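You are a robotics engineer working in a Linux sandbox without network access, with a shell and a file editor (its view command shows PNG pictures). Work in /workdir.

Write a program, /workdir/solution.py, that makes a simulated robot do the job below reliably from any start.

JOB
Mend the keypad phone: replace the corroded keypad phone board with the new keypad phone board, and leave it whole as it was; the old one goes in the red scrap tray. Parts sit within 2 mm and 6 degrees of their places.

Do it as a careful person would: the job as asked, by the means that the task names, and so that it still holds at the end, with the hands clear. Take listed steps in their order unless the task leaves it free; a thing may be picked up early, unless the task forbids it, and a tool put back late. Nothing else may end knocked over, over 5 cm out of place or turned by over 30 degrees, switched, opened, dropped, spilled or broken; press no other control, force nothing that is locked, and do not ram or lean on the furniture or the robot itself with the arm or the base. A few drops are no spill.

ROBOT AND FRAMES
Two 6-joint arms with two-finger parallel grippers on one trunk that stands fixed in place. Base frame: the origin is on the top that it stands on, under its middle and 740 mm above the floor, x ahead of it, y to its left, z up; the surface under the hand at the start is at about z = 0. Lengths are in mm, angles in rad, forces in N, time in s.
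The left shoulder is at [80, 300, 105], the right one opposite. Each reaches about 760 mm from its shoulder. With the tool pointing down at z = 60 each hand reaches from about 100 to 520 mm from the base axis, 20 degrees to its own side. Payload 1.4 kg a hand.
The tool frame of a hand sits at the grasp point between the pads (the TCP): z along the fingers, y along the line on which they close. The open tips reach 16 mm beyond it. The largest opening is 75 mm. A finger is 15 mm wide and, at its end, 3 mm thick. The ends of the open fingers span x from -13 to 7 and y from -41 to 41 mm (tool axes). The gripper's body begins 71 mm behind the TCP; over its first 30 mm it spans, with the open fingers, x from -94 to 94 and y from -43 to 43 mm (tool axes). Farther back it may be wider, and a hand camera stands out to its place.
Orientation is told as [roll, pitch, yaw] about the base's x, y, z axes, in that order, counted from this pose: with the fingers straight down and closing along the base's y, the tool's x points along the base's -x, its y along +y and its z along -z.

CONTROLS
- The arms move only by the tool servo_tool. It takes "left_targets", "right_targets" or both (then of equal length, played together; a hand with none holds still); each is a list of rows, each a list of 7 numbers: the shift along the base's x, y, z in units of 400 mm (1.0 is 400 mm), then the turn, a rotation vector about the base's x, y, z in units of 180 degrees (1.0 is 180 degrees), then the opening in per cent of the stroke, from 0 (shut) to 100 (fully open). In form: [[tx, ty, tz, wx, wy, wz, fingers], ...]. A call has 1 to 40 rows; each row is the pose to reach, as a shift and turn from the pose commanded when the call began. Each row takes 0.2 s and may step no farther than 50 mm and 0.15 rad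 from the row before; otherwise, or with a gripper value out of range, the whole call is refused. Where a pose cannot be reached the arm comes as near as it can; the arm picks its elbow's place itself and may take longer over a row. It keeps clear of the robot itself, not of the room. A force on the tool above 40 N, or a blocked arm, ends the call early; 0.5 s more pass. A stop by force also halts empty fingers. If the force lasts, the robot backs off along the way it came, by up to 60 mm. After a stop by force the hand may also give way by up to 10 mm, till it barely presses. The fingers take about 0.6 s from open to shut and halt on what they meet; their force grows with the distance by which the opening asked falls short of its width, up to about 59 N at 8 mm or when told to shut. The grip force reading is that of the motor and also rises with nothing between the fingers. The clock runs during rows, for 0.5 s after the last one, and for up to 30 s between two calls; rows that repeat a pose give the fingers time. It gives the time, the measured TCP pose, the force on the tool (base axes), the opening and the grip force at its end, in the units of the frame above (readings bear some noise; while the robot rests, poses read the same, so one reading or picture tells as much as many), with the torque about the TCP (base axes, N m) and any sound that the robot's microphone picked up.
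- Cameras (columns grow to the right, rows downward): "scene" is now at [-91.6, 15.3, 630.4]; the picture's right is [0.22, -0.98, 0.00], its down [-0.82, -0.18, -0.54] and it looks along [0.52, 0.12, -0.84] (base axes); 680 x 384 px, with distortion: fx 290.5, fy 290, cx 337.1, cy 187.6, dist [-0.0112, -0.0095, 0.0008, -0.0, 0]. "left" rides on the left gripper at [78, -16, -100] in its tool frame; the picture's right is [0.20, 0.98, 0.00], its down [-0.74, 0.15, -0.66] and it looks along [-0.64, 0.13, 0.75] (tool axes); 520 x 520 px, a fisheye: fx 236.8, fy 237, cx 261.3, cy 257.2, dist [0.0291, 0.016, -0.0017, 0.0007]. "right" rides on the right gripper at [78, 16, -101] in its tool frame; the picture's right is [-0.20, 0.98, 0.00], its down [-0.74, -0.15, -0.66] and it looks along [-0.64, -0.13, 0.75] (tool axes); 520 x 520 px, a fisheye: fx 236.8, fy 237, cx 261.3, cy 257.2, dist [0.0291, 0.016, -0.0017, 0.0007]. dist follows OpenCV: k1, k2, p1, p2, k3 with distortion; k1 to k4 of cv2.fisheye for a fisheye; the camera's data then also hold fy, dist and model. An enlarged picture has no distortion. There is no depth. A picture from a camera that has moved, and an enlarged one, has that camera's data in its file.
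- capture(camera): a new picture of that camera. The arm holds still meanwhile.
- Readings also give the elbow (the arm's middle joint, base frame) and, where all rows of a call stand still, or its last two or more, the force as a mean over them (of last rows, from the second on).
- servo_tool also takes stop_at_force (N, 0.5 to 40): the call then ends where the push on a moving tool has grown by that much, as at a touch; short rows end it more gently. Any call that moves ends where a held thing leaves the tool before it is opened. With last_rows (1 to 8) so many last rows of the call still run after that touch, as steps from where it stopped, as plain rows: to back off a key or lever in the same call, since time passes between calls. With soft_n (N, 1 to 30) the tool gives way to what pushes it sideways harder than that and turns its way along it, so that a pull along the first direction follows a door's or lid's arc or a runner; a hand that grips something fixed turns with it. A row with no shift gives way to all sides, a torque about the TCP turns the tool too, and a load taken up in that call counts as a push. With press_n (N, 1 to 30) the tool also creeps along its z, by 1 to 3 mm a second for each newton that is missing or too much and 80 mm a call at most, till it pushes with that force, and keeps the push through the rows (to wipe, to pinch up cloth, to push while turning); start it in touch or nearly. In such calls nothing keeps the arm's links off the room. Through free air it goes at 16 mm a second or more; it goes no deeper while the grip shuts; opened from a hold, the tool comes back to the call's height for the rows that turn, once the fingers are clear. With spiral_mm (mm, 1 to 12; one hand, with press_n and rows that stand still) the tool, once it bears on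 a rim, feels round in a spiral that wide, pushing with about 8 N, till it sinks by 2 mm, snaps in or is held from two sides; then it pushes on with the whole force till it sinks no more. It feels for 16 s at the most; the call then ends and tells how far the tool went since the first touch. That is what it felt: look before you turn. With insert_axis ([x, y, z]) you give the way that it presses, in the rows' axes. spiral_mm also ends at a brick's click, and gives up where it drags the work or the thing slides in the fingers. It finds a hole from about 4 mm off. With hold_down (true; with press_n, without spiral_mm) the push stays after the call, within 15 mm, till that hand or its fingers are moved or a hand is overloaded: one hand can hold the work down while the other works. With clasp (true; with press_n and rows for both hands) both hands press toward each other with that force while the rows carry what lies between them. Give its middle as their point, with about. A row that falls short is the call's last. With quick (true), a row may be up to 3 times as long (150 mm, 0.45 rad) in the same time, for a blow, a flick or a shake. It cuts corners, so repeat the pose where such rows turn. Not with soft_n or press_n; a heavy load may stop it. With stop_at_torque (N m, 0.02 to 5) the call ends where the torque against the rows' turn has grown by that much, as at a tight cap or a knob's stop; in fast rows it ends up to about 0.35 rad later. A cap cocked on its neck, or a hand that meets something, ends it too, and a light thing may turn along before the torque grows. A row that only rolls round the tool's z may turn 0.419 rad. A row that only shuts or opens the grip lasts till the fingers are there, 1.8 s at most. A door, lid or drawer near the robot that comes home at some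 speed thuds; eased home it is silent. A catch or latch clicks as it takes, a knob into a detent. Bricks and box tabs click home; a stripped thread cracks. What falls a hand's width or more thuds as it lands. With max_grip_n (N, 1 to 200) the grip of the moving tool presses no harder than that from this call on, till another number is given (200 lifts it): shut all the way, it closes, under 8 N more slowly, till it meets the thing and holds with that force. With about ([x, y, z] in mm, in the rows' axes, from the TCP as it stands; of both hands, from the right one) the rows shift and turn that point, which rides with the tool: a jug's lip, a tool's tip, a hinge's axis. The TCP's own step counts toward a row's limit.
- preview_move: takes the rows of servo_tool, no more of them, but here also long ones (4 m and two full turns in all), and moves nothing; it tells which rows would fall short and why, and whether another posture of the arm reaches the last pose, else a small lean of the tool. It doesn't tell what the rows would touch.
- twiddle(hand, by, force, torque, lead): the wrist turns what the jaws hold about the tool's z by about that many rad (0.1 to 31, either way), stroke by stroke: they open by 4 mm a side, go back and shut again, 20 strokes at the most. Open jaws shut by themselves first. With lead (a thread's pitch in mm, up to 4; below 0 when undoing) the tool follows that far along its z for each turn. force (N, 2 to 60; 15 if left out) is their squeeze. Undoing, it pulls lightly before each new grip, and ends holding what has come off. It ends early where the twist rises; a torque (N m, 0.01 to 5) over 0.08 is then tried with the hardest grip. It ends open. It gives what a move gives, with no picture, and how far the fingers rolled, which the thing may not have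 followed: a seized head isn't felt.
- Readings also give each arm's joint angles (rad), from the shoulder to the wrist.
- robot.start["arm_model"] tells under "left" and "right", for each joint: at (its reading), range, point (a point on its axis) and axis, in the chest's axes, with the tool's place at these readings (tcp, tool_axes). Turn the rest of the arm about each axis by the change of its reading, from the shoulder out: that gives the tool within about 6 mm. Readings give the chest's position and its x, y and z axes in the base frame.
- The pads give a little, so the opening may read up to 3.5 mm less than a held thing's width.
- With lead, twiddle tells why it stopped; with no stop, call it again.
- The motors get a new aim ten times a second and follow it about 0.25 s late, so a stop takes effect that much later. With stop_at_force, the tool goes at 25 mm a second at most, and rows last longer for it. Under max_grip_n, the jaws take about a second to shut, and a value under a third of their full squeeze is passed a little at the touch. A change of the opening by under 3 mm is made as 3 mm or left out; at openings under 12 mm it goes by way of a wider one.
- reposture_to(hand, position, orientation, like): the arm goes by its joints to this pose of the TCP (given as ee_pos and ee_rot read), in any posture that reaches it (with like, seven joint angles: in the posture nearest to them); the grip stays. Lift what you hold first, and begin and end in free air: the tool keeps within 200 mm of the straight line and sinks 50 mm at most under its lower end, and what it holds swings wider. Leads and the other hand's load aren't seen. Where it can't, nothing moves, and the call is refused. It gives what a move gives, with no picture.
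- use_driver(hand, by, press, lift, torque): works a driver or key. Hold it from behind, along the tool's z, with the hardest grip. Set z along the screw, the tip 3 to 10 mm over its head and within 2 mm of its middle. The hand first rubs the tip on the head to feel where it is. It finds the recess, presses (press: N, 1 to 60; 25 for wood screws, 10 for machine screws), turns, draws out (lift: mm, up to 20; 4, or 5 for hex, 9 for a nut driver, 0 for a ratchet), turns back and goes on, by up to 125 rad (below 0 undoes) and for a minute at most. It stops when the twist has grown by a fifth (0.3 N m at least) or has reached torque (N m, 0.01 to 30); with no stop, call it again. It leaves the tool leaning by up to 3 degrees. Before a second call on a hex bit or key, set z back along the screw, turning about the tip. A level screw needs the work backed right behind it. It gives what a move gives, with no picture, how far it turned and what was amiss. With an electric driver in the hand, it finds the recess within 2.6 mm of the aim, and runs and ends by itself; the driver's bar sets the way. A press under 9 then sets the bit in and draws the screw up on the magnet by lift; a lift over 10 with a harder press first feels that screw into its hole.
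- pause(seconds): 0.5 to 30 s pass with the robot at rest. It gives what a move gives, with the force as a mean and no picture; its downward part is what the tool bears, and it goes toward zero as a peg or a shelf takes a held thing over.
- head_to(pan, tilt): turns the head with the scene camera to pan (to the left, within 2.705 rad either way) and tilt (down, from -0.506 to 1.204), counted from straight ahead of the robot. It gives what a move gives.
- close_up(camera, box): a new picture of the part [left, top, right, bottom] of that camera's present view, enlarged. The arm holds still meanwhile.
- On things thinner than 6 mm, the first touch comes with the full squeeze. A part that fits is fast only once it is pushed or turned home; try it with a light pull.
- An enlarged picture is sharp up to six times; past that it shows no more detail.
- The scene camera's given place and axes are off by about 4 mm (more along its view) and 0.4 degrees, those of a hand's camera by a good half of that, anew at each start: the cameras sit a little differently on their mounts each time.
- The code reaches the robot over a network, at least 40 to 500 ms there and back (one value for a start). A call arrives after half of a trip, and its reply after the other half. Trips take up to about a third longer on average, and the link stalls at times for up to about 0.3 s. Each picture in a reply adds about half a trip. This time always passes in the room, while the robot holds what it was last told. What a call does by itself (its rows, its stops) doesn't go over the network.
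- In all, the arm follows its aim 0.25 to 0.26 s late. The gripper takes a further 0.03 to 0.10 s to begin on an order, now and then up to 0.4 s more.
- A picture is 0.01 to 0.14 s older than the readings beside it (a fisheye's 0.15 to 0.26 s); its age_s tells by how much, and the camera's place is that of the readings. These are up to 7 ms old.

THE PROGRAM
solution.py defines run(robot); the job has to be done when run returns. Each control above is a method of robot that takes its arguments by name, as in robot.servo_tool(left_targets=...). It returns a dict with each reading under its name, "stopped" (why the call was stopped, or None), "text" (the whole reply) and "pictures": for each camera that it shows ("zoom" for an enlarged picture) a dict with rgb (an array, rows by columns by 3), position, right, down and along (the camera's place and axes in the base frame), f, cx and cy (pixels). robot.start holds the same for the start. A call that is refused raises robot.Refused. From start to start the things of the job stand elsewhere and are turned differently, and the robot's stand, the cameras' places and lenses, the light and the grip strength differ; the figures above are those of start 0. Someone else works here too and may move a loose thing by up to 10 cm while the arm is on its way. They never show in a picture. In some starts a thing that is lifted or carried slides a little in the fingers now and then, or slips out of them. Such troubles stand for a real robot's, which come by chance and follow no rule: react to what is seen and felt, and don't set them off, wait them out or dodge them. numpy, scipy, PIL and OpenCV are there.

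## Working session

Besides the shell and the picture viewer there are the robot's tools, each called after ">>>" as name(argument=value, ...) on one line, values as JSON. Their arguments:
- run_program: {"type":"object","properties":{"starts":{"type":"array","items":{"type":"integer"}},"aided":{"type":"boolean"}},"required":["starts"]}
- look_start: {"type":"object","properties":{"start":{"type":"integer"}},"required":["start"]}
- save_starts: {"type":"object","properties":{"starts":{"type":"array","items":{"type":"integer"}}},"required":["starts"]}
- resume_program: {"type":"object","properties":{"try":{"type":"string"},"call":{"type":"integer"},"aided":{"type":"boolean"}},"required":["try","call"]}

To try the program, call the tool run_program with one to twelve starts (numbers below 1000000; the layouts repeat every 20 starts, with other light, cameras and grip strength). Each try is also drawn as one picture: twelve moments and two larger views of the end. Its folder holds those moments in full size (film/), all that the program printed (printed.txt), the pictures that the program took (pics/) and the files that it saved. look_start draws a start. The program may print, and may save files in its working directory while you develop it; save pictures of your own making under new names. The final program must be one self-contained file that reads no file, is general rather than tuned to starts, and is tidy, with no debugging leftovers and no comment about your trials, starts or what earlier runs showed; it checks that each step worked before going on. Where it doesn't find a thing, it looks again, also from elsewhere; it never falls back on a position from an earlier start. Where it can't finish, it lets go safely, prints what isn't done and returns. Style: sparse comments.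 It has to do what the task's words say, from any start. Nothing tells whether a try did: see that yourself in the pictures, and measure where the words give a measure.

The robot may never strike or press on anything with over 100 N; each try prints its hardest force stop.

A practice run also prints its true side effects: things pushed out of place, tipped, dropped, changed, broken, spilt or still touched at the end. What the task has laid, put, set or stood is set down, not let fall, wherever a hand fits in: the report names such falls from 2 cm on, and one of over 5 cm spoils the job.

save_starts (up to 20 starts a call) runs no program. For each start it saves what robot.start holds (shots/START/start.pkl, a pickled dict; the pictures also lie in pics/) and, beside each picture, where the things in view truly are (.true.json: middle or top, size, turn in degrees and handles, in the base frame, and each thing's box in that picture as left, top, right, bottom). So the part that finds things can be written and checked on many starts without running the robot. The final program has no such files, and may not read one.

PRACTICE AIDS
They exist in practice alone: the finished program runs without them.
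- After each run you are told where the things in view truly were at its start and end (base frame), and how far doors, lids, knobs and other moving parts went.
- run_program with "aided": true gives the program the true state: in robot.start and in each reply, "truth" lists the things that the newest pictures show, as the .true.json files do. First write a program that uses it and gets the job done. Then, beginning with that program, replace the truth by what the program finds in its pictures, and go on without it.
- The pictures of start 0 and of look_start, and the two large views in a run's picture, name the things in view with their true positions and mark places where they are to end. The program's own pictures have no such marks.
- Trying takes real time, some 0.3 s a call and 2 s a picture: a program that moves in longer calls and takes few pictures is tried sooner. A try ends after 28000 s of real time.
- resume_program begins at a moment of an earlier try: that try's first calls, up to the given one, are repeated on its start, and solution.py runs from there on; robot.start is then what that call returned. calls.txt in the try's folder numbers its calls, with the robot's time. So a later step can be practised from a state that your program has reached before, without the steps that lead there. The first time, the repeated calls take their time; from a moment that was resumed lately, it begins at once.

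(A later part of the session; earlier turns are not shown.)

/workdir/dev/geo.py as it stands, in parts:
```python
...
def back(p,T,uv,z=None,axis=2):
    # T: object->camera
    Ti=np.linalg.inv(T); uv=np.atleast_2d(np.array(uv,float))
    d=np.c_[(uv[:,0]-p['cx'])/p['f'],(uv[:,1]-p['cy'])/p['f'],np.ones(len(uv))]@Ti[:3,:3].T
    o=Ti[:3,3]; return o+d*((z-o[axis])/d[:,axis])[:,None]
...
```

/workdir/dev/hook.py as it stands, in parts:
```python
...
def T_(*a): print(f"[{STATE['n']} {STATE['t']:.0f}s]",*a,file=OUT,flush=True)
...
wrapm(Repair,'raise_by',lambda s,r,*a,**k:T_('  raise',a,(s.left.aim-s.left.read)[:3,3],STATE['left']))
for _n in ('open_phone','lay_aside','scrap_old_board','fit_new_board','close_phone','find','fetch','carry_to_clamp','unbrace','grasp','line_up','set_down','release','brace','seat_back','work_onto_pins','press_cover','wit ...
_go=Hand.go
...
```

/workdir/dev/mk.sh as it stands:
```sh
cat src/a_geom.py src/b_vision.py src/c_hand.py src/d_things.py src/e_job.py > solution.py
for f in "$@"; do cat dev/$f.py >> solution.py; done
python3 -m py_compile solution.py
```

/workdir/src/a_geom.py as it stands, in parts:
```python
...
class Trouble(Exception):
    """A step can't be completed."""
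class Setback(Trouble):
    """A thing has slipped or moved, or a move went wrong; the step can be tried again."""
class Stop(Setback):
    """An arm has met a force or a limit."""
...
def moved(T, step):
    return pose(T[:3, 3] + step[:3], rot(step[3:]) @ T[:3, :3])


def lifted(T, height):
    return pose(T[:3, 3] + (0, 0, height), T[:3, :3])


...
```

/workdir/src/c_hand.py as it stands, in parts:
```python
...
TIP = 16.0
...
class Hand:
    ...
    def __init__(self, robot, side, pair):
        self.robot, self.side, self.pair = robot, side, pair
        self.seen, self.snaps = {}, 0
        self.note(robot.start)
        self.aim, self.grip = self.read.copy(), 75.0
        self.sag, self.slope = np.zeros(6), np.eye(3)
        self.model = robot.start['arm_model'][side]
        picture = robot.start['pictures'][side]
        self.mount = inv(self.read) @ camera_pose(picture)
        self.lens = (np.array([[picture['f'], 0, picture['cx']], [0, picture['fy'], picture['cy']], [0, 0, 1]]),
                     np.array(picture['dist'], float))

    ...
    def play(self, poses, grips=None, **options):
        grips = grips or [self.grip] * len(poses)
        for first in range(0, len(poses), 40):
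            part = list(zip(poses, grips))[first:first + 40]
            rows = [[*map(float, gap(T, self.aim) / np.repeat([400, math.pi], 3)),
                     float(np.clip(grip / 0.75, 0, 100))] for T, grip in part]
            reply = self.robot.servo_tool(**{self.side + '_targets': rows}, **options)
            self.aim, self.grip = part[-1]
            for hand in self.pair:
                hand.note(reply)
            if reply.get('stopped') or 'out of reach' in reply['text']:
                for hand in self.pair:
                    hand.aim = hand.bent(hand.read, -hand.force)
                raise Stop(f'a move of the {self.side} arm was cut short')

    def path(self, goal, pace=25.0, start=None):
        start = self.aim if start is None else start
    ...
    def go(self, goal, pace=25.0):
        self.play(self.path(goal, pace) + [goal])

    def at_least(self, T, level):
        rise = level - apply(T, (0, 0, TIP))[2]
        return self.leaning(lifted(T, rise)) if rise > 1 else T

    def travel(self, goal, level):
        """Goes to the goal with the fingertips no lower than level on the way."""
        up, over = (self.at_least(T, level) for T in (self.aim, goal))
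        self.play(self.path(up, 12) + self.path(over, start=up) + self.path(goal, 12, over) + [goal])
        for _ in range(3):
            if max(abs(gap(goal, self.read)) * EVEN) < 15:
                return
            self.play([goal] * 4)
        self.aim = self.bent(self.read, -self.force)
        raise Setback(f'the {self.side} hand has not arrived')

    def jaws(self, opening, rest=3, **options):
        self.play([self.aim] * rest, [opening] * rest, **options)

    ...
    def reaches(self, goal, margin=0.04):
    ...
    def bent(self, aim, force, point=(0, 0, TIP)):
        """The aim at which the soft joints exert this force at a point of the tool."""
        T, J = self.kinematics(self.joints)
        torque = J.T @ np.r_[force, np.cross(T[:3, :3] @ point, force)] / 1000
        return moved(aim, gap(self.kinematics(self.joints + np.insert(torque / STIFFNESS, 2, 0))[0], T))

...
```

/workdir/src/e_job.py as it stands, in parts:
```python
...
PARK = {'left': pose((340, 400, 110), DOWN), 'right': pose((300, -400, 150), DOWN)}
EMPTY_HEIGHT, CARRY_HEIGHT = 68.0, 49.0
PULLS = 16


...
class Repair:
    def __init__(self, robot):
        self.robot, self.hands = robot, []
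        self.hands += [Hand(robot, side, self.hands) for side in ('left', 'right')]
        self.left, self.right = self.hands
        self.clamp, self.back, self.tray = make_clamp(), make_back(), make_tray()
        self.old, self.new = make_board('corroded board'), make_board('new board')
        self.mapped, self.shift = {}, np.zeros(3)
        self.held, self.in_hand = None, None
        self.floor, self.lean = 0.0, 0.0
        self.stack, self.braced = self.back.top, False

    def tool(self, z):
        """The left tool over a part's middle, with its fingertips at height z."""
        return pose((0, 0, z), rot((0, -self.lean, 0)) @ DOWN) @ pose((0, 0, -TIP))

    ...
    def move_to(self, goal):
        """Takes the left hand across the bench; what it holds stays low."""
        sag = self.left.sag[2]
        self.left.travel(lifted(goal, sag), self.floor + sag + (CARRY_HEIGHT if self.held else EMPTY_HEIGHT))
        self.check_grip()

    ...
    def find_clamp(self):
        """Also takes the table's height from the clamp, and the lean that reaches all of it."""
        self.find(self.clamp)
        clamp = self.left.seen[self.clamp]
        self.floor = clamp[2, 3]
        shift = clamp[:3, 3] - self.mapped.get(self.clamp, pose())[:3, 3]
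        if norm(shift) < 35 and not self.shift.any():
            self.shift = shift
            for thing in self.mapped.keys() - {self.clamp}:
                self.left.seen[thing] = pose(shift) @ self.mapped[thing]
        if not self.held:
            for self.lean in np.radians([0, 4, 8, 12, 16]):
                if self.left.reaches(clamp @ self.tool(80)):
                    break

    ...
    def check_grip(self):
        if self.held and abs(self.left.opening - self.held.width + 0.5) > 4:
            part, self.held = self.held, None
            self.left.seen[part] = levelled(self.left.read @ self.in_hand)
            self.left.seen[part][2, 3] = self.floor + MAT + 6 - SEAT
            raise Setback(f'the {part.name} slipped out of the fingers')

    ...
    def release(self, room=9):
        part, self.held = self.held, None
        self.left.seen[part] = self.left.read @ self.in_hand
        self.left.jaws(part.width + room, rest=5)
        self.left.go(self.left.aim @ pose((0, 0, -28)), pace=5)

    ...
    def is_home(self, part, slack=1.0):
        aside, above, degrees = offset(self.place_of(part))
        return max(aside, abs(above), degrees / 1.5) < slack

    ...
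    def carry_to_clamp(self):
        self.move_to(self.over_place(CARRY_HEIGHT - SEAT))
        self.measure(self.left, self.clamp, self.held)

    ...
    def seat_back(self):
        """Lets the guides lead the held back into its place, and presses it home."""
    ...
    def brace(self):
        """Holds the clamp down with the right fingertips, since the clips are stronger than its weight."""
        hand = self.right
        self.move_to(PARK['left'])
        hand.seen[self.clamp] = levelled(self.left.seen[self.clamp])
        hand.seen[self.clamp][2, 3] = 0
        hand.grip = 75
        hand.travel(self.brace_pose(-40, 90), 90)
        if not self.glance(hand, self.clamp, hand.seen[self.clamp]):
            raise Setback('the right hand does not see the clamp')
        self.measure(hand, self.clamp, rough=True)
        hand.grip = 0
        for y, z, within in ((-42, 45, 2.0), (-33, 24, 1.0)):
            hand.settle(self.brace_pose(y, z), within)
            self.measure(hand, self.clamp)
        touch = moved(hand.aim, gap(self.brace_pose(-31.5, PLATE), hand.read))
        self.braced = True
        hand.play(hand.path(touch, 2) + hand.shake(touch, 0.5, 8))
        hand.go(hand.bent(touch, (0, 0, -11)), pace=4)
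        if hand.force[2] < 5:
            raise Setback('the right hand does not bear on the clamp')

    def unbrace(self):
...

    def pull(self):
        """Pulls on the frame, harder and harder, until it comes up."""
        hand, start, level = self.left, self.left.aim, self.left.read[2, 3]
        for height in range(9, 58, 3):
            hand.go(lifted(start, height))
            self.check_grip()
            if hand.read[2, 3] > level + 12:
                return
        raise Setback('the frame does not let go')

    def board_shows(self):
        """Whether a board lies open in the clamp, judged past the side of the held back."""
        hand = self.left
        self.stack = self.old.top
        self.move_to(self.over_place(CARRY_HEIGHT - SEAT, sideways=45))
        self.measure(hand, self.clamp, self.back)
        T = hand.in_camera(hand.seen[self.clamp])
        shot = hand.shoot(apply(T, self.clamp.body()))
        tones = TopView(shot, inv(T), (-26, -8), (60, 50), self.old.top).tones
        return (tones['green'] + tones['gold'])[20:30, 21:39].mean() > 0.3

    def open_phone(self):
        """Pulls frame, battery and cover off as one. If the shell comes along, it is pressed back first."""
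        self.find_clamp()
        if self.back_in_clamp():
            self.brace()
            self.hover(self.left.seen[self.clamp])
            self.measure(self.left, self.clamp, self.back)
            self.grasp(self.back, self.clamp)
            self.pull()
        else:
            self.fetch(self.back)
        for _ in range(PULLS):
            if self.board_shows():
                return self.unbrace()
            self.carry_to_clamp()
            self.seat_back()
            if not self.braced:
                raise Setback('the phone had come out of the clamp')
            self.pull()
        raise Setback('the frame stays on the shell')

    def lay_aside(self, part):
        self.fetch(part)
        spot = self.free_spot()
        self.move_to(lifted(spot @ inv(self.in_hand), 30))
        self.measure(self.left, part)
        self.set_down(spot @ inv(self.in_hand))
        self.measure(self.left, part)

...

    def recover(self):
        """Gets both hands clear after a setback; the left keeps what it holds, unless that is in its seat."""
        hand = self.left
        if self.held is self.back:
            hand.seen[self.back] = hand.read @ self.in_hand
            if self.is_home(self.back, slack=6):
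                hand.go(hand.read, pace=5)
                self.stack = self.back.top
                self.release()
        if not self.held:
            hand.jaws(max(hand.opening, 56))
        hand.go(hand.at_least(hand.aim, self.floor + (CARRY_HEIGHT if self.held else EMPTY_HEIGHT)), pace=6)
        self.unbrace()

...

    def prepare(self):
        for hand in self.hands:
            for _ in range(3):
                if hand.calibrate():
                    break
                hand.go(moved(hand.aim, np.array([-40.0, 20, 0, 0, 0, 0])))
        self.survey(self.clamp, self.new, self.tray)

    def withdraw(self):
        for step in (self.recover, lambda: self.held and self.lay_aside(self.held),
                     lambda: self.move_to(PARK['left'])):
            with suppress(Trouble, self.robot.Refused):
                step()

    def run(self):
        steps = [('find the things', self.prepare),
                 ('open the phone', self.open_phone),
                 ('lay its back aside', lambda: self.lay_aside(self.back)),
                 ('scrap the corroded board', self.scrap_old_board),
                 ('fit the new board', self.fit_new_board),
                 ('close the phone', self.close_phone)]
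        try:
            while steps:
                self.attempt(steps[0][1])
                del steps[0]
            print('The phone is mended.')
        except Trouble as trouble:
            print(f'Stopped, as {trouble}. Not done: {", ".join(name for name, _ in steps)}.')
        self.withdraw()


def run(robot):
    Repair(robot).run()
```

```bash
cd /workdir && cp -r src old/src_033 && python3 - <<'EOF'
import re
def sub(path, old, new):
    s=open(path).read(); assert s.count(old)==1, (path, old[:50], s.count(old)); open(path,'w').write(s.replace(old,new))
H='src/c_hand.py'; J='src/e_job.py'
sub(H,"""        self.aim, self.grip = self.read.copy(), 75.0
""","""        self.aim, self.grip, self.adrift = self.read.copy(), 75.0, False
""")
sub(H,"""                for hand in self.pair:
                    hand.aim = hand.bent(hand.read, -hand.force)
                raise Stop(f'a move of the {self.side} arm was cut short')
""","""                for hand in self.pair:
                    hand.lose_aim()
                raise Stop(f'a move of the {self.side} arm was cut short')

    def lose_aim(self):
        \"\"\"After a stop the aim can only be guessed, until the hand is in free air again.\"\"\"
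        self.aim, self.adrift = self.bent(self.read, -self.force), True
""")
sub(H,"""        up, over = (self.at_least(T, level) for T in (self.aim, goal))
""","""        if self.adrift:
            self.go(self.at_least(self.aim, level), pace=6)
            self.aim, self.sag, self.adrift = self.read, np.zeros(6), False
        up, over = (self.at_least(T, level) for T in (self.aim, goal))
""")
sub(H,"""        self.aim = self.bent(self.read, -self.force)
        raise Setback""","""        self.lose_aim()
        raise Setback""")
sub(J,"PULLS = 16\n","")
sub(J,"self.left.reaches(clamp @ self.tool(80)):","self.left.reaches(clamp @ self.tool(80), margin=0.12):")
sub(J,"""        hand = self.right
        self.move_to(PARK['left'])
""","""        hand = self.right
        self.unbrace()
        self.move_to(PARK['left'])
""")
sub(J,"(0, 0, -11)), pace=4)","(0, 0, -13)), pace=4)")
s=open(J).read()
a=s.index("    def pull(self):"); b=s.index("    def board_shows")
s=s[:a]+'''    def pull(self):
        """Pulls harder and harder, aslant and off the middle, which peels the frame and not the shell."""
        hand, start, level = self.left, self.left.aim, self.left.read[2, 3]
        side, self.pulls = (1, 1, -1)[self.pulls % 3], self.pulls + 1
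        slant = hand.seen[self.clamp][:3, :3] @ (0, 0.3 * side, 1)
        for force in range(5, 31):
            hand.go(hand.bent(start, force * slant, (0, 12 * side, TIP - 3)))
            self.check_grip()
            if hand.read[2, 3] > level + 11:
                return
        raise Setback('the frame does not let go')

'''+s[b:]
a=s.index("        for _ in range(PULLS):"); b=s.index("    def lay_aside")
s=s[:a]+'''        opened = self.board_shows()
        self.unbrace()
        if not opened:
            self.carry_to_clamp()
            self.seat_back()
            self.release()
            raise Setback('the shell came out of the clamp with the frame')

'''+s[b:]
s=s.replace("self.stack, self.braced = self.back.top, False","self.stack, self.braced, self.pulls = self.back.top, False, 0")
a=s.index("    def recover(self):"); b=s.index("    def prepare")
s=s[:a]+'''    def clear_left(self):
        """Raises the left hand; it keeps what it holds, unless that is in its seat."""
        hand = self.left
        if self.held is self.back:
            hand.seen[self.back] = hand.read @ self.in_hand
            if self.is_home(self.back, slack=6):
                hand.go(hand.read, pace=5)
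                self.stack = self.back.top
                self.release()
        if not self.held:
            hand.jaws(max(hand.opening, 56))
        hand.go(hand.at_least(hand.aim, self.floor + (CARRY_HEIGHT if self.held else EMPTY_HEIGHT)), pace=6)

    def try_each(self, *steps):
        for step in steps:
            with suppress(Trouble, self.robot.Refused):
                step()

    def recover(self):
        self.try_each(self.check_grip, self.clear_left, self.unbrace)

    def attempt(self, step, tries=10):
        for left in reversed(range(tries)):
            try:
                return step()
            except (Setback, self.robot.Refused) as setback:
                if not left:
                    raise Trouble(setback)
                print(f'{setback}; trying again')
                self.recover()

'''+s[b:]
a=s.index("    def withdraw(self):"); b=s.index("    def run(self):")
s=s[:a]+'''    def withdraw(self):
        self.recover()
        self.try_each(lambda: self.held and self.lay_aside(self.held), lambda: self.move_to(PARK['left']))

'''+s[b:]
open(J,'w').write(s)
EOF
cat > dev/x5.py <<'EOF'

# fault injection: the robot itself lets go of a part once, at a chosen moment
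import os
class X(Repair):
    FAULTS=[]
    def drop(self,tag,shift=(0,0,0),yaw=0):
        if tag not in self.FAULTS or not self.held: return
        self.FAULTS.remove(tag); L=self.left; T_('DROP',tag); print('DROP',tag)
        L.go(moved(L.aim,np.r_[shift,0,0,yaw])); g=L.grip
        L.play([L.aim]*4+[L.aim]*6,[62]*4+[0]*6) if False else (L.jaws(62,rest=4),L.go(lifted(L.aim,14)),L.jaws(0,rest=6))
        self.check_grip()
    def find(self,thing):
        if self.held is self.old and thing is self.tray:
            self.drop('old_clamp',(6,14,0),0.2); self.drop('old_mat',(0,-115,10),0.2)
        if self.held is self.new and thing is self.clamp: self.drop('new_mat',(-20,90,0),0.3)
        return Repair.find(self,thing)
    def line_up(self,h,w):
        if self.held is self.new: self.drop('new_clamp',(-8,-10,-8),-0.15)
        if self.held is self.back: self.drop('back_clamp',(10,-12,-6),0.25)
        return Repair.line_up(self,h,w)
    def free_spot(self):
        self.drop('back_open',(0,20,0),0.1)
        return Repair.free_spot(self)
def _run(robot):
    r=X(robot); r.FAULTS=['old_mat','new_mat','back_open'] if round(robot.start['left_ee_pos'][0]*10)%2 else ['old_clamp','new_clamp','back_clamp']
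    r.FAULTS=['old_mat','new_mat','back_open','old_clamp','new_clamp','back_clamp']; r.run()
EOF
sed -i "s/'withdraw','recover','search')/'withdraw','recover','search','pull')/" dev/hook.py
sh dev/mk.sh hook x5 && echo ok
```

```text
ok
```

>>> run_program(starts=[0,3,7], aided=true)

```text
start 0: the program ran to its end; ended at 1131 s after 424 calls; force stops 1, the hardest at 40 N; side effects: none; picture: runs/034_start0/film.png
truly, at the start (base frame, mm): phone clamp middle [302.0, 92.0, 18.0], turned -109.0 degrees; new keypad phone board middle [332.0, 281.0, 15.0], turned -89.0 degrees; blue front shell middle [302.0, 92.0, 22.0], turned -109.0 degrees; black middle frame middle [302.0, 92.0, 26.0], turned -109.0 degrees; blue battery cover middle [302.0, 92.0, 31.0], turned -109.0 degrees; red scrap tray inside top [338.0, -159.0, 8.0], turned -89.0 degrees; red scrap tray middle [338.0, -159.0, 14.0], turned -89.0 degrees; water damage lesson board middle [354.0, 111.0, 7.0], turned -89.0 degrees; leaflet middle [640.0, 186.0, 133.0], turned -89.0 degrees
truly, at the end (base frame, mm): phone clamp middle [303.0, 94.0, 18.0], turned -108.0 degrees; small display module middle [327.0, 86.0, 21.0], turned -108.0 degrees; rubber key sheet middle [279.0, 102.0, 21.0], turned -108.0 degrees; new keypad phone board middle [332.0, 281.0, 15.0], turned -89.0 degrees; blue front shell middle [303.0, 94.0, 22.0], turned -108.0 degrees; black middle frame middle [295.0, -72.0, 8.0], turned -100.0 degrees; blue battery cover middle [295.0, -72.0, 13.0], turned -100.0 degrees; corroded keypad phone board middle [297.0, 13.0, 6.0], turned -96.0 degrees; red scrap tray inside top [338.0, -159.0, 8.0], turned -89.0 degrees; red scrap tray middle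 [338.0, -159.0, 14.0], turned -89.0 degrees; water damage lesson board middle [355.0, 112.0, 7.0], turned -89.0 degrees; leaflet middle [640.0, 186.0, 133.0], turned -89.0 degrees
20F DROP back_open
the back of the phone slipped out of the fingers; trying again
DROP old_clamp
the corroded board slipped out of the fingers; trying again
DROP old_mat
REACH 145 row 1 (row 1: joint 4 at its end (1 is at the shoulder); short by 9.0 mm and 0.0 rad)
a move of the left arm was cut short; trying again
the corroded board slipped out of the fingers; trying again
STOP 213 stopped in row 2 (left hand): the held thing left the tool; the commanded pose is now the 
a move of the left arm was cut short; trying again
the corroded board slipped out of the fingers; trying again
the corroded board slipped out of the fingers; trying again
the corroded board slipped out of the fingers; trying again
STOP 351 stopped in row 1 (left hand): the force on the tool passed its limit at 40 N (the readings
a move of the left arm was cut short; trying again
the corroded board slipped out of the fingers; trying again
Stopped, as the corroded board slipped out of the fingers. Not done: scrap the corroded board, fit the new board, close the phone.

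start 3: the program ran to its end; ended at 849 s after 352 calls; force stops 0; side effects: none; picture: runs/034_start3/film.png
truly, at the start (base frame, mm): phone clamp middle [409.0, 55.0, 18.0], turned -70.0 degrees; new keypad phone board middle [318.0, 261.0, 15.0], turned -88.0 degrees; blue front shell middle [409.0, 55.0, 22.0], turned -70.0 degrees; black middle frame middle [409.0, 55.0, 26.0], turned -70.0 degrees; blue battery cover middle [409.0, 55.0, 31.0], turned -70.0 degrees; red scrap tray inside top [336.0, -179.0, 8.0], turned -88.0 degrees; red scrap tray middle [336.0, -179.0, 14.0], turned -88.0 degrees; water damage lesson board middle [345.0, 92.0, 7.0], turned -88.0 degrees; leaflet middle [635.0, 100.0, 133.0], turned -90.0 degrees
truly, at the end (base frame, mm): phone clamp middle [408.0, 55.0, 18.0], turned -70.0 degrees; new keypad phone board middle [409.0, 55.0, 24.0], turned -71.0 degrees; blue front shell middle [408.0, 55.0, 22.0], turned -70.0 degrees; black middle frame middle [408.0, 55.0, 26.0], turned -70.0 degrees; blue battery cover middle [408.0, 55.0, 31.0], turned -70.0 degrees; corroded keypad phone board middle [336.0, -183.0, 10.0], turned -88.0 degrees; red scrap tray inside top [336.0, -179.0, 8.0], turned -88.0 degrees; red scrap tray middle [336.0, -179.0, 14.0], turned -88.0 degrees; water damage lesson board middle [345.0, 92.0, 7.0], turned -88.0 degrees; leaflet middle [635.0, 100.0, 133.0], turned -90.0 degrees
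10F DROP back_open
the back of the phone slipped out of the fingers; trying again
DROP old_clamp
the corroded board slipped out of the fingers; trying again
DROP old_mat
REACH 118 row 1 (row 1: joint 4 at its end (1 is at the shoulder); short by 12.0 mm and 0.0 rad)
a move of the left arm was cut short; trying again
DROP new_mat
the new board slipped out of the fingers; trying again
DROP new_clamp
the new board slipped out of the fingers; trying again
DROP back_clamp
the back of the phone slipped out of the fingers; trying again
The phone is mended.

start 7: the program ran to its end; ended at 820 s after 323 calls; force stops 0; side effects: none; picture: runs/034_start7/film.png
truly, at the start (base frame, mm): phone clamp middle [367.0, 154.0, 18.0], turned -132.0 degrees; new keypad phone board middle [329.0, 299.0, 15.0], turned -89.0 degrees; blue front shell middle [367.0, 154.0, 22.0], turned -132.0 degrees; black middle frame middle [367.0, 154.0, 26.0], turned -132.0 degrees; blue battery cover middle [367.0, 154.0, 31.0], turned -132.0 degrees; red scrap tray inside top [337.0, -141.0, 8.0], turned -89.0 degrees; red scrap tray middle [337.0, -141.0, 14.0], turned -89.0 degrees; water damage lesson board middle [352.0, 130.0, 7.0], turned -89.0 degrees; leaflet middle [635.0, 150.0, 133.0], turned -90.0 degrees
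truly, at the end (base frame, mm): phone clamp middle [367.0, 155.0, 18.0], turned -132.0 degrees; small display module middle [386.0, 138.0, 21.0], turned -132.0 degrees; rubber key sheet middle [349.0, 172.0, 21.0], turned -132.0 degrees; new keypad phone board middle [329.0, 299.0, 15.0], turned -89.0 degrees; blue front shell middle [367.0, 155.0, 22.0], turned -132.0 degrees; black middle frame middle [287.0, 45.0, 8.0], turned -89.0 degrees; blue battery cover middle [287.0, 45.0, 13.0], turned -89.0 degrees; corroded keypad phone board middle [360.0, 140.0, 28.0], turned 52.0 degrees; red scrap tray inside top [338.0, -141.0, 8.0], turned -89.0 degrees; water damage lesson board middle [352.0, 130.0, 7.0], turned -89.0 degrees; red scrap tray middle [338.0, -141.0, 14.0], turned -89.0 degrees; leaflet middle [635.0, 150.0, 133.0], turned -90.0 degrees
STOP 20 stopped in row 33 (right hand): the arm was blocked (hand on something outside); the comma
a move of the right arm was cut short; trying again
17S DROP back_clamp
the back of the phone slipped out of the fingers; trying again
S the shell came out of the clamp with the frame; trying again
19F DROP back_open
the back of the phone slipped out of the fingers; trying again
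DROP old_clamp
the corroded board slipped out of the fingers; trying again
the corroded board slipped out of the fingers; trying again
DROP old_mat
the corroded board slipped out of the fingers; trying again
Stopped, as the corroded board cannot be made out. Not done: scrap the corroded board, fit the new board, close the phone.
```

```bash
cd /workdir && cut -c1-175 runs/034_start0/trace.txt | awk -F'[][ ]' '($2>=140 && $2<=262)' | grep -v "> \|travel"; echo; echo START3;  cut -c1-175 runs/034_start3/trace.txt | awk -F'[][ ]' '($2>=115 && $2<=215)' | grep -v "> \|travel" | head -50
```

```text
[141 311s]   raise (16,) [ 0.3  -0.43 -0.29] [-0.9  0.3  0. ]
[142 311s]   m l ['corro'] 0.84/216 0.96/246 tip [-0.41 -0.13 21.74] [ 0.2 -0.2 -0.1]   inhand [ 0.41  0.13 -1.15 -0.17  0.22  0.1 ] f [-0.9  0.3  0. ] op 42.6
[142 311s] DROP old_mat
[145 316s] REACH row 1 (row 1: joint 4 at its end (1 is at the shoulder); short by 9.0 mm and 0.0 rad)
[145 316s] ! scrap_old_board a move of the left arm was cut short
[150 321s]   glance left corroded board True [294.42   3.   -11.59] 5 [0.55, 0.69, 0.78, 0.79, 0.78, 0.73, 0.69, 0.65, 0.59]
[151 321s]   m l ['corro'] 0.95/293 0.69/212 tip [-4.34 -0.73 76.79] [ 1.2 -3.7  0.1]   f [-0.1 -1.  -0.3] op 62.3
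[153 329s]   m l ['corro'] 0.94/289 tip [-2.33 -0.58 38.44] [ 0.1  0.  -0.2]   f [ 0.1  1.  -0.5] op 51.7
[159 347s]   m l ['corro'] 0.95/292 tip [ 0.17 -3.07 32.08] [-1.1 -0.1  0.2]   f [ 0.4 -0.4  6.5] op 51.7
[165 366s]   m l ['corro'] 0.92/284 tip [-0.4  -3.22 32.6 ] [-0.8  0.1  0.1]   f [-0.4 -0.8  8.1] op 51.7
[171 385s]   m l ['corro'] 0.92/283 tip [-0.84 -3.01 33.06] [ 0.2 -0.1  0.2]   f [-0.3  0.5  9.9] op 51.7
[177 404s]   m l ['corro'] 0.90/276 tip [-1.08 -2.87 32.89] [-0.  -0.  -0.1]   f [-0.9  0.4  8.7] op 51.7
[178 409s] ! grasp corroded board the corroded board slipped out of the fingers
[178 409s] ! scrap_old_board the corroded board slipped out of the fingers
[182 416s]   glance left corroded board True [293.39   1.59 -11.43] 0 [0.55, 0.69, 0.79, 0.78, 0.76, 0.74, 0.7, 0.64, 0.59]
[183 416s]   m l ['corro'] 0.95/293 0.70/215 tip [-2.23 -0.01 74.04] [ 1.2 -2.9  0.3]   f [ 0.9  0.2 -0.1] op 56.2
[189 438s]   m l ['corro'] 0.93/287 tip [-2.42 -0.76 36.89] [ 0.5  0.  -0. ]   f [-0.4  0.8  0.1] op 52.1
[191 442s]   m l ['corro'] 0.95/293 tip [ 0.43 -0.56 28.12] [ 0.1 -0.1 -0. ]   f [ 0.3 -0.3  0.5] op 52.1
[197 461s]   m l ['corro'] 0.95/294 tip [-0.21 -0.78 22.29] [-0.1 -0.  -0.1]   f [-0.7 -0.2  3.1] op 52.1
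[203 479s]   m l ['corro'] 0.96/295 tip [-0.09 -0.74 22.29] [-0.2 -0.   0.1]   f [ 0.1 -0.8  3.4] op 52.1
[209 498s]   m l ['corro'] 0.96/295 tip [-0.14 -0.59 22.22] [-0.1 -0.1  0. ]   f [ 1.3 -0.2  4.9] op 52.1
[211 503s]   raise (16,) [ 1.61  1.75 -0.32] [-0.8  0.3 -0.9]
[212 503s]   m l ['corro'] 0.95/244 tip [-0.61 -0.14 22.25] [ 0.5 -2.1  0. ]   inhand [ 0.61  0.14 -1.68 -0.51  2.09 -0.01] f [-0.8  0.3 -0.9] op 42.6
[213 505s] STOPPED stopped in row 2 (left hand): the held thing left the tool; the commanded pose is now the measured one
[213 505s] ! find scrap tray a move of the left arm was cut short
[213 505s] ! scrap_old_board a move of the left arm was cut short
[218 511s]   glance left corroded board True [290.01  10.61 -11.55] -5 [0.54, 0.68, 0.79, 0.8, 0.78, 0.73, 0.7, 0.64, 0.6]
[219 511s]   m l ['corro'] 0.90/276 0.91/279 0.68/210 tip [ 0.44 -3.88 75.84] [ 1.3 -3.1  6.3]   f [ 1.4 -2.  -0.1] op 56.2
[222 523s]   m l ['corro'] 0.94/290 tip [-1.23 -1.19 38.45] [-0.  -0.2 -0.2]   f [ 0.7 -1.   0. ] op 52.1
[228 541s]   m l ['corro'] 0.94/290 tip [-1.21 -0.87 36.21] [-0.2  0.1 -0.1]   f [-0.9  0.5  6. ] op 52.1
[234 560s]   m l ['corro'] 0.94/289 tip [-1.1  -0.85 36.11] [0.  0.2 0. ]   f [ 0.   0.1 10.4] op 52.1
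[240 579s]   m l ['corro'] 0.92/284 tip [-1.19 -0.74 36.11] [-0.1 -0.1 -0.3]   f [ 1.  -1.8 11.8] op 52.1
[246 597s]   m l ['corro'] 0.92/283 tip [-0.89 -0.77 36.08] [-0.1 -0.   0.2]   f [ 1.  -1.7 11. ] op 52.1
[247 602s] ! grasp corroded board the corroded board slipped out of the fingers
[247 602s] ! scrap_old_board the corroded board slipped out of the fingers
[251 609s]   glance left corroded board True [289.58  13.62 -11.55] -5 [0.55, 0.69, 0.81, 0.81, 0.77, 0.75, 0.69, 0.65, 0.6]
[252 609s]   m l ['corro'] 0.91/280 0.67/207 tip [-0.19 -2.5  74.74] [ 1.6 -3.1  1.1]   f [ 1.1 -1.9 -0.5] op 56.2
[255 620s]   m l ['corro'] 0.89/274 tip [-2.93 -0.64 36.2 ] [ 0.1  0.6 -0.2]   f [-0.5 -0.2  1.9] op 52.4
[261 639s]   m l ['corro'] 0.91/279 tip [-2.47 -0.68 36.24] [0.  0.1 0.3]   f [-1.3  0.5  6.4] op 52.4

START3
[115 247s]   m l ['corro'] 0.94/240 tip [-0.36 -0.13 20.16] [ 0.1 -4.  -0. ]   inhand [ 0.36  0.14  0.44 -0.07 -0.05  0.04] f [-4.   3.  -2.7] op 42.4
[115 247s] DROP old_mat
[118 252s] REACH row 1 (row 1: joint 4 at its end (1 is at the shoulder); short by 12.0 mm and 0.0 rad)
[118 252s] ! scrap_old_board a move of the left arm was cut short
[123 258s]   glance left corroded board True [410.86 -57.08  -8.65] 45 [0.53, 0.65, 0.77, 0.8, 0.78, 0.76, 0.72, 0.67, 0.62]
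[124 258s]   m l ['corro'] 0.87/267 0.87/267 0.64/197 tip [-2.2  -1.88 82.21] [-5.7 -7.1 -0.1]   f [ 1.5 -2.2  0.2] op 62.4
[126 269s]   m l ['corro'] 0.90/276 tip [-0.39 -2.66 38.16] [ 0.4 -3.9  0.1]   f [ 1.6 -1.3  0.9] op 52.4
[132 289s]   m l ['corro'] 0.94/288 tip [-0.91 -0.89 29.04] [-0.3 -3.9 -0. ]   f [-0.6  0.8 -0.1] op 52.4
[138 309s]   m l ['corro'] 0.94/291 tip [ 0.17 -1.18 23.03] [-0.4 -4.   0.1]   f [-0.7  0.8  0.9] op 52.4
[144 329s]   m l ['corro'] 0.94/291 tip [ 0.88 -0.68 22.85] [-0.  -4.1  0.2]   f [-0.6  0.1  3.9] op 52.4
[150 348s]   m l ['corro'] 0.94/288 tip [-1.63  2.1  22.58] [ 0.6 -3.8 -0.2]   f [-6.3  5.7  0.8] op 52.4
[152 354s]   raise (16,) [-0.79  2.87 -3.84] [-0.6  2.2 -0.4]
[153 354s]   m l ['corro'] 0.88/225 tip [-1.61  0.14 21.88] [-0.3 -4.1 -0.5]   inhand [ 1.61 -0.13 -1.29  0.31  0.13  0.48] f [-0.6  2.2 -0.4] op 42.4
[155 358s]   glance left scrap tray True [ 331.71 -190.7     9.46] 0 [0.54, 0.56, 0.65, 0.74, 0.84, 0.83, 0.74, 0.66, 0.58]
[156 358s]   m l ['scrap'] 0.95/120 tip [ 6.84 65.31 35.49] [-4.3 -9.4 -1.6]   f [-0.4  0.2  0. ] op 42.4
[159 368s]   m l ['scrap', 'corro'] 0.88/226 0.92/112 tip [-4.45  1.6  47.78] [-18.3  -3.7  -0.2]  rel [ -2.49   1.61  25.01 -18.68  -0.27  -0.57]  inhand [ 1.96  0.21 -2.13 -
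[161 375s]   raise (-4,) [-0.01  0.6   1.01] [ 1.8 -1.7  0.6]
[162 376s]   raise (-4,) [0.19 0.8  0.81] [ 2.3 -1.2  0.1]
[163 378s]   raise (-4,) [-0.21  0.9   0.11] [ 0.1 -0.6 -0.5]
[164 379s]   raise (-4,) [-1.21  2.7  -4.19] [ 2.5 -2.2  1.4]
[165 380s]   raise (-4,) [-1.61  4.2  -7.99] [ 2.1 -3.6  1.5]
[168 385s]   m l ['scrap', 'corro'] 0.93/128 0.93/286 tip [-6.05  7.13 30.93] [-17.5  -2.8   0.1]  rel [  0.68  -4.64 -14.73   0.02   0.18  -0.53]  f [ 0.6 -0.7 -0.3] op 50.4
[170 390s]   glance left new board True [319.71 255.3   -3.65] 0 [0.64, 0.68, 0.78, 0.9, 0.92, 0.9, 0.85, 0.81, 0.75]
[171 390s]   m l ['new b'] 0.88/270 0.88/271 0.67/207 tip [ 0.74 -6.21 81.71] [ 1.8 -3.5 -2.5]   f [ 1.2 -0.6 -0.5] op 50.4
[173 402s]   m l ['new b'] 0.96/297 tip [ 0.13 -1.18 37.82] [-1.  -3.8  0.3]   f [ 0.  -0.3 -0.9] op 50.4
[175 406s]   m l ['new b'] 0.98/302 tip [ 1.04 -0.07 27.57] [ 0.1 -4.1  0.1]   f [-0.1  0.6  0.9] op 50.4
[180 422s]   m l ['new b'] 0.98/303 tip [-0.13 -0.75 20.62] [ 0.1 -4.  -0.3]   f [-0.3  0.8  0.8] op 50.4
[182 428s]   raise (16,) [-0.05  1.74 -0.53] [ 0.6  0.1 -1.3]
[183 428s]   m l ['new b'] 0.97/247 tip [-0.15 -0.09 20.73] [-0.  -4.  -0.3]   inhand [ 0.15  0.09 -0.13 -0.    0.    0.3 ] f [ 0.6  0.1 -1.3] op 42.4
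[183 428s] DROP new_mat
[187 438s] ! find_clamp the new board slipped out of the fingers
[187 438s] ! fit_new_board the new board slipped out of the fingers
[191 444s]   glance left new board True [302.16 342.43 -14.64] 20 [0.81, 0.91, 0.97, 0.94, 0.89, 0.84, 0.78, 0.72, 0.67]
[192 444s]   m l ['new b'] 0.88/271 0.87/269 0.68/209 tip [ 0.03 -1.18 89.17] [ 1.2 -3.4  0.4]   f [-1.1 -0.2 -1.1] op 55.6
[194 454s]   m l ['new b'] 0.94/290 tip [ 0.91 -2.09 37.08] [-0.  -4.  -0.2]   f [ 1.  -0.5  0.2] op 51.6
[196 459s]   m l ['new b'] 0.96/296 tip [-0.13 -0.44 27.32] [-0.1 -4.  -0.1]   f [ 0.6  0.3 -0.1] op 51.6
[202 478s]   m l ['new b'] 0.95/293 tip [-1.31 -0.13 22.73] [-0.1 -3.7 -0.1]   f [-1.2 -0.4  4.5] op 51.6
[208 498s]   m l ['new b'] 0.95/294 tip [-1.22 -0.05 22.66] [ 0.  -3.7  0. ]   f [-0.3 -1.7  7.8] op 51.4
[214 518s]   m l ['new b'] 0.95/294 tip [-1.16  0.01 22.73] [-0.2 -3.7 -0. ]   f [-1.  -1.8 11.6] op 51.4
```

```bash
cd /workdir && cut -c1-200 runs/034_start7/trace.txt | awk -F'[][ ]' '($2>=8 && $2<=62)' | grep -v "> " | head -60; echo ...; cut -c1-175 runs/034_start7/trace.txt | sed -n '/DROP old_clamp/,$p' | grep -v "> \|travel" | head -50
```

```text
[8 7s]   m l ['phone', 'back '] 0.92/617 0.99/212 tip [-0.63 -2.63 69.29] [ 0.9  0.8 -1.6]  rel [-0.44 -0.13  0.43 -0.43 -0.23 -0.07]  f [-0.7  0.3 -0.8] op 75.0
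[9 14s]   travel l [339. 399. 110.] miss [ 0.6  1.1 -0.4] [-0.3  0.3 -0.1] calls 1
[10 19s]   travel r [312. 126. 101.] miss [1.4 1.9 0.7] [ 0.4 -0.2 -0.1] calls 1
[11 19s]   glance right phone clamp True [362.63 159.2   18.  ] -40 [0.58, 0.65, 0.7, 0.71, 0.74, 0.84, 1.03, 0.87, 0.63]
[12 19s]   m r ['phone'] 0.96/668 tip [-17.05 -50.73  80.72] [43.1 -0.6 -3.4]   f [-1.3 -0.4  0. ] op 75.0
[14 26s]   m r ['phone'] 0.98/517 tip [-22.96 -41.78  44.22] [44.9 -1.3 -2.5]   f [ 0.  -0.1 -0.5] op 0.0
[18 38s]   m r ['phone'] 0.98/481 tip [-23.15 -32.99  22.87] [44.9 -1.2 -2.8]   f [ 0.1 -0.2 -1.1] op 0.0
[20 50s] STOPPED stopped in row 33 (right hand): the arm was blocked (hand on something outside); the commanded pose is now the measured one
[20 50s] ! brace a move of the right arm was cut short
[20 50s] ! brace a move of the right arm was cut short
[20 50s] ! open_phone a move of the right arm was cut short
[26 66s]   travel r [ 301. -397.  154.] miss [-0.8 -3.  -3.7] [-0.6  0.4  0.2] calls 2
[28 71s]   travel l [367. 150.  84.] miss [-0.5 -0.6 -0.7] [ 0.2  0.4 -0.1] calls 2
[29 71s]   glance left phone clamp True [364.65 149.34   6.09] -45 [0.52, 0.59, 0.7, 0.88, 1.02, 0.84, 0.54, 0.39, 0.29]
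[30 71s]   m l ['phone'] 0.95/633 tip [ 0.8  -0.32 68.24] [0.9 0.6 0.2]   f [ 2.6 -1.3  0.6] op 75.0
[30 71s]   lean 0 floor 0.2
[31 71s]   m l ['phone', 'back '] 0.92/616 1.00/213 tip [ 0.73 -0.43 67.9 ] [1.2 0.4 0.2]  rel [-0.38 -0.1   0.42 -0.35 -0.2  -0.04]  f [ 2.6 -1.3  0.6] op 75.0
[32 78s]   travel l [340. 400. 111.] miss [ 0.5  0.3 -0.8] [-0.2  0.1 -0. ] calls 1
[33 84s]   travel r [314. 127. 106.] miss [-0.2  1.5 -5. ] [-0.1  0.5 -0.1] calls 1
[34 84s]   glance right phone clamp True [362.27 158.84  17.96] -40 [0.56, 0.63, 0.66, 0.69, 0.74, 0.94, 1.02, 0.81, 0.62]
[35 84s]   m r ['phone'] 0.95/688 tip [-16.05 -49.19  86.54] [44.  -0.8 -3.4]   f [ 0.1 -0.3 -0.5] op 75.0
[38 95s]   m r ['phone'] 0.98/521 tip [-23.76 -42.37  44.41] [44.8 -1.  -2.4]   f [-0.1  0.2  0.6] op 0.0
[40 100s]   m r ['phone'] 0.98/481 tip [-21.88 -32.52  24.03] [44.9 -1.2 -2.8]   f [0.3 0.5 0.2] op 0.0
[42 112s]   bear [-24.81 -37.4   12.98] [ 1.41 -1.08 14.62]
[43 115s]   travel l [366. 150.  85.] miss [ 0.3 -0.5 -0.4] [ 0.1  0.2 -0.2] calls 1
[44 115s]   m l ['phone', 'back '] 0.91/612 0.98/210 tip [ 1.17 -1.45 68.84] [1.  0.7 0.1]  rel [-0.45 -0.22  0.76 -0.68 -0.02 -0.01]  f [-1.3  0.8 -0.5] op 75.0
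[46 120s]   m l ['back ', 'phone'] 1.00/214 0.95/557 tip [-0.45 -1.24 46.42] [ 0.1  0.3 -0.3]  rel [ 0.61  0.22 -0.72  0.88  0.2   0.06]  f [-0.5 -0.2 -0.1] op 56.0
[48 125s]   m l ['back ', 'phone'] 1.00/214 0.91/516 tip [ 0.58  0.07 37.15] [-0.2  0.1  0.1]  rel [ 0.56  0.14 -0.4   0.47  0.38  0.07]  f [ 0.2 -0.2  0.6] op 56.0
[51 134s]   m l ['back ', 'phone'] 0.99/209 0.91/510 tip [ 0.42 -0.41 24.33] [-0.  -0.   0.1]  rel [ 0.64  0.11 -0.31  0.39  0.46  0.09]  f [ 0.2 -1.4 -0.3] op 56.0
[53 139s]   pull 9.5 41.4 [-0.8 -1.6 -4.5]
[54 140s]   pull 11.6 41.5 [-2.3 -1.1 -6.2]
[55 141s]   pull 13.7 41.5 [-5.4 -0.3 -6.9]
[56 142s]   pull 15.6 41.8 [-1.6 -0.7 -8.6]
[57 144s]   pull 17.6 41.9 [ 0.3 -2.2 -7.3]
[58 145s]   pull 19.9 41.9 [-1.  -1.8 -9.4]
[59 146s]   pull 21.9 42.1 [ 0.2 -2.6 -9.5]
[60 148s]   pull 23.9 42.3 [ -1.4  -2.1 -11.7]
[61 149s]   pull 26.3 42.2 [ -5.9   0.4 -12.8]
[62 150s]   pull 28.0 42.8 [  2.5  -4.1 -11.5]
...
[233 557s] DROP old_clamp
[237 567s] ! scrap_old_board the corroded board slipped out of the fingers
[241 573s]   glance left corroded board True [372.62 159.54   5.93] -35 [0.58, 0.57, 0.56, 0.55, 0.62, 0.64, 0.76, 0.78, 0.74]
[242 573s]   m l ['corro'] 0.95/293 0.66/203 tip [-2.32  9.73 59.09] [-7.7  3.2  2.7]   f [-0.3  0.2 -0.5] op 55.8
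[244 581s]   m l ['corro'] 0.94/289 tip [-0.28 -0.69 37.12] [ 0.1 -0.2  0.1]   f [-0.5 -0.2 -0.4] op 51.8
[246 586s]   m l ['corro'] 0.91/281 tip [-0.42 -0.91 26.81] [ 0.   0.2 -0.2]   f [-0.5 -0.3  0.2] op 51.8
[251 602s]   m l ['corro'] 0.92/282 tip [ 0.36  0.54 20.91] [0.4 0.  0.3]   f [ 0.4 -0.3  1. ] op 51.8
[253 613s] ! raise_by 16 the corroded board slipped out of the fingers
[253 613s] ! scrap_old_board the corroded board slipped out of the fingers
[257 619s]   glance left corroded board True [374.44 158.96   5.94] -35 [0.57, 0.56, 0.56, 0.55, 0.6, 0.64, 0.75, 0.76, 0.73]
[258 619s]   m l ['corro'] 0.95/293 0.70/215 tip [ 2.68 12.44 60.12] [-8.2  2.   2.1]   f [-1.6  0.4 -0.3] op 56.2
[260 627s]   m l ['corro'] 0.91/280 tip [-1.06  0.05 35.97] [0.  0.2 0.2]   f [-0.6  0.5 -0.1] op 52.2
[263 636s]   m l ['corro'] 0.90/278 tip [ 0.22 -0.64 26.81] [ 0.2 -0.1  0. ]   f [ 0.3 -0.4  0.7] op 52.2
[269 656s]   m l ['corro'] 0.91/279 tip [ 0.22 -0.19 21.4 ] [-0.  -0.2  0.1]   f [0.9 0.3 1.6] op 52.2
[275 676s]   m l ['corro'] 0.91/279 tip [ 0.5  -0.42 21.36] [-0.2  0.1  0. ]   f [-0.6 -0.5  3.5] op 52.2
[281 697s]   m l ['corro'] 0.90/278 tip [ 0.53 -0.33 21.41] [-0.1 -0.  -0. ]   f [-0.7 -1.4  3.6] op 52.2
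[283 707s]   raise (16,) [0.11 3.78 8.67] [-5.1  2.3 -8.4]
[284 707s]   m l ['corro'] 0.90/262 tip [ 0.26 -1.05 21.23] [-0.5 -0.2 -0.8]   inhand [-0.27  1.04 -0.62  0.53  0.2   0.76] f [-5.1  2.3 -8.4] op 44.4
[284 707s] DROP old_mat
[288 719s] ! scrap_old_board the corroded board slipped out of the fingers
[292 724s]   glance left corroded board True [349.7  166.07 -20.85] -35 [0.8, 0.8, 0.79, 0.77, 0.75, 0.74, 0.74, 0.7, 0.73]
[294 730s]   glance left corroded board True [367.71 134.22 -14.12] -35 [0.67, 0.71, 0.75, 0.78, 0.8, 0.8, 0.81, 0.8, 0.78]
[296 736s]   glance left corroded board True [361.75 138.65   3.79] -40 [0.68, 0.72, 0.76, 0.79, 0.81, 0.84, 0.87, 0.84, 0.78]
[297 736s] ! measure left corroded board the corroded board is not where it was
[299 747s]   glance left corroded board True [359.75 134.65   3.89] -40 [0.82, 0.84, 0.85, 0.89, 0.85, 0.8, 0.78, 0.79, 0.75]
[300 747s] ! measure left corroded board the corroded board is not where it was
[302 756s]   glance left corroded board True [361.75 134.65   3.89] -40 [0.8, 0.82, 0.85, 0.85, 0.83, 0.78, 0.77, 0.77, 0.73]
[303 756s] ! measure left corroded board the corroded board is not where it was
[305 756s] survey [('corroded board', array([356., 152.]), -35)] True
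[307 767s]   glance left corroded board True [362.87 135.37  -7.06] -40 [0.65, 0.7, 0.75, 0.8, 0.82, 0.84, 0.85, 0.81, 0.77]
[308 767s] ! measure left corroded board the corroded board is not where it was
[310 776s]   glance left corroded board True [362.88 133.52  -1.02] -40 [0.72, 0.76, 0.81, 0.83, 0.86, 0.86, 0.83, 0.78, 0.76]
[311 776s] ! measure left corroded board the corroded board is not where it was
[313 786s]   glance left corroded board True [362.88 137.52  -1.11] -40 [0.77, 0.79, 0.82, 0.86, 0.87, 0.83, 0.77, 0.75, 0.75]
[314 786s] ! measure left corroded board the corroded board is not where it was
[316 796s]   glance left corroded board True [360.88 133.52  -1.01] -40 [0.77, 0.81, 0.84, 0.87, 0.88, 0.85, 0.81, 0.78, 0.79]
[317 796s] ! measure left corroded board the corroded board is not where it was
[319 806s]   glance left corroded board True [362.88 135.52  -1.06] -40 [0.78, 0.81, 0.84, 0.85, 0.85, 0.81, 0.78, 0.76, 0.76]
[320 806s] ! measure left corroded board the corroded board is not where it was
[320 806s] ! find corroded board the corroded board cannot be made out
[320 806s] ! scrap_old_board the corroded board cannot be made out
```

```bash
cd /workdir && python3 dev/see.py 3 1 034_0:151,159,228 034_7:242,284,300
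```

```text
(no output)
```

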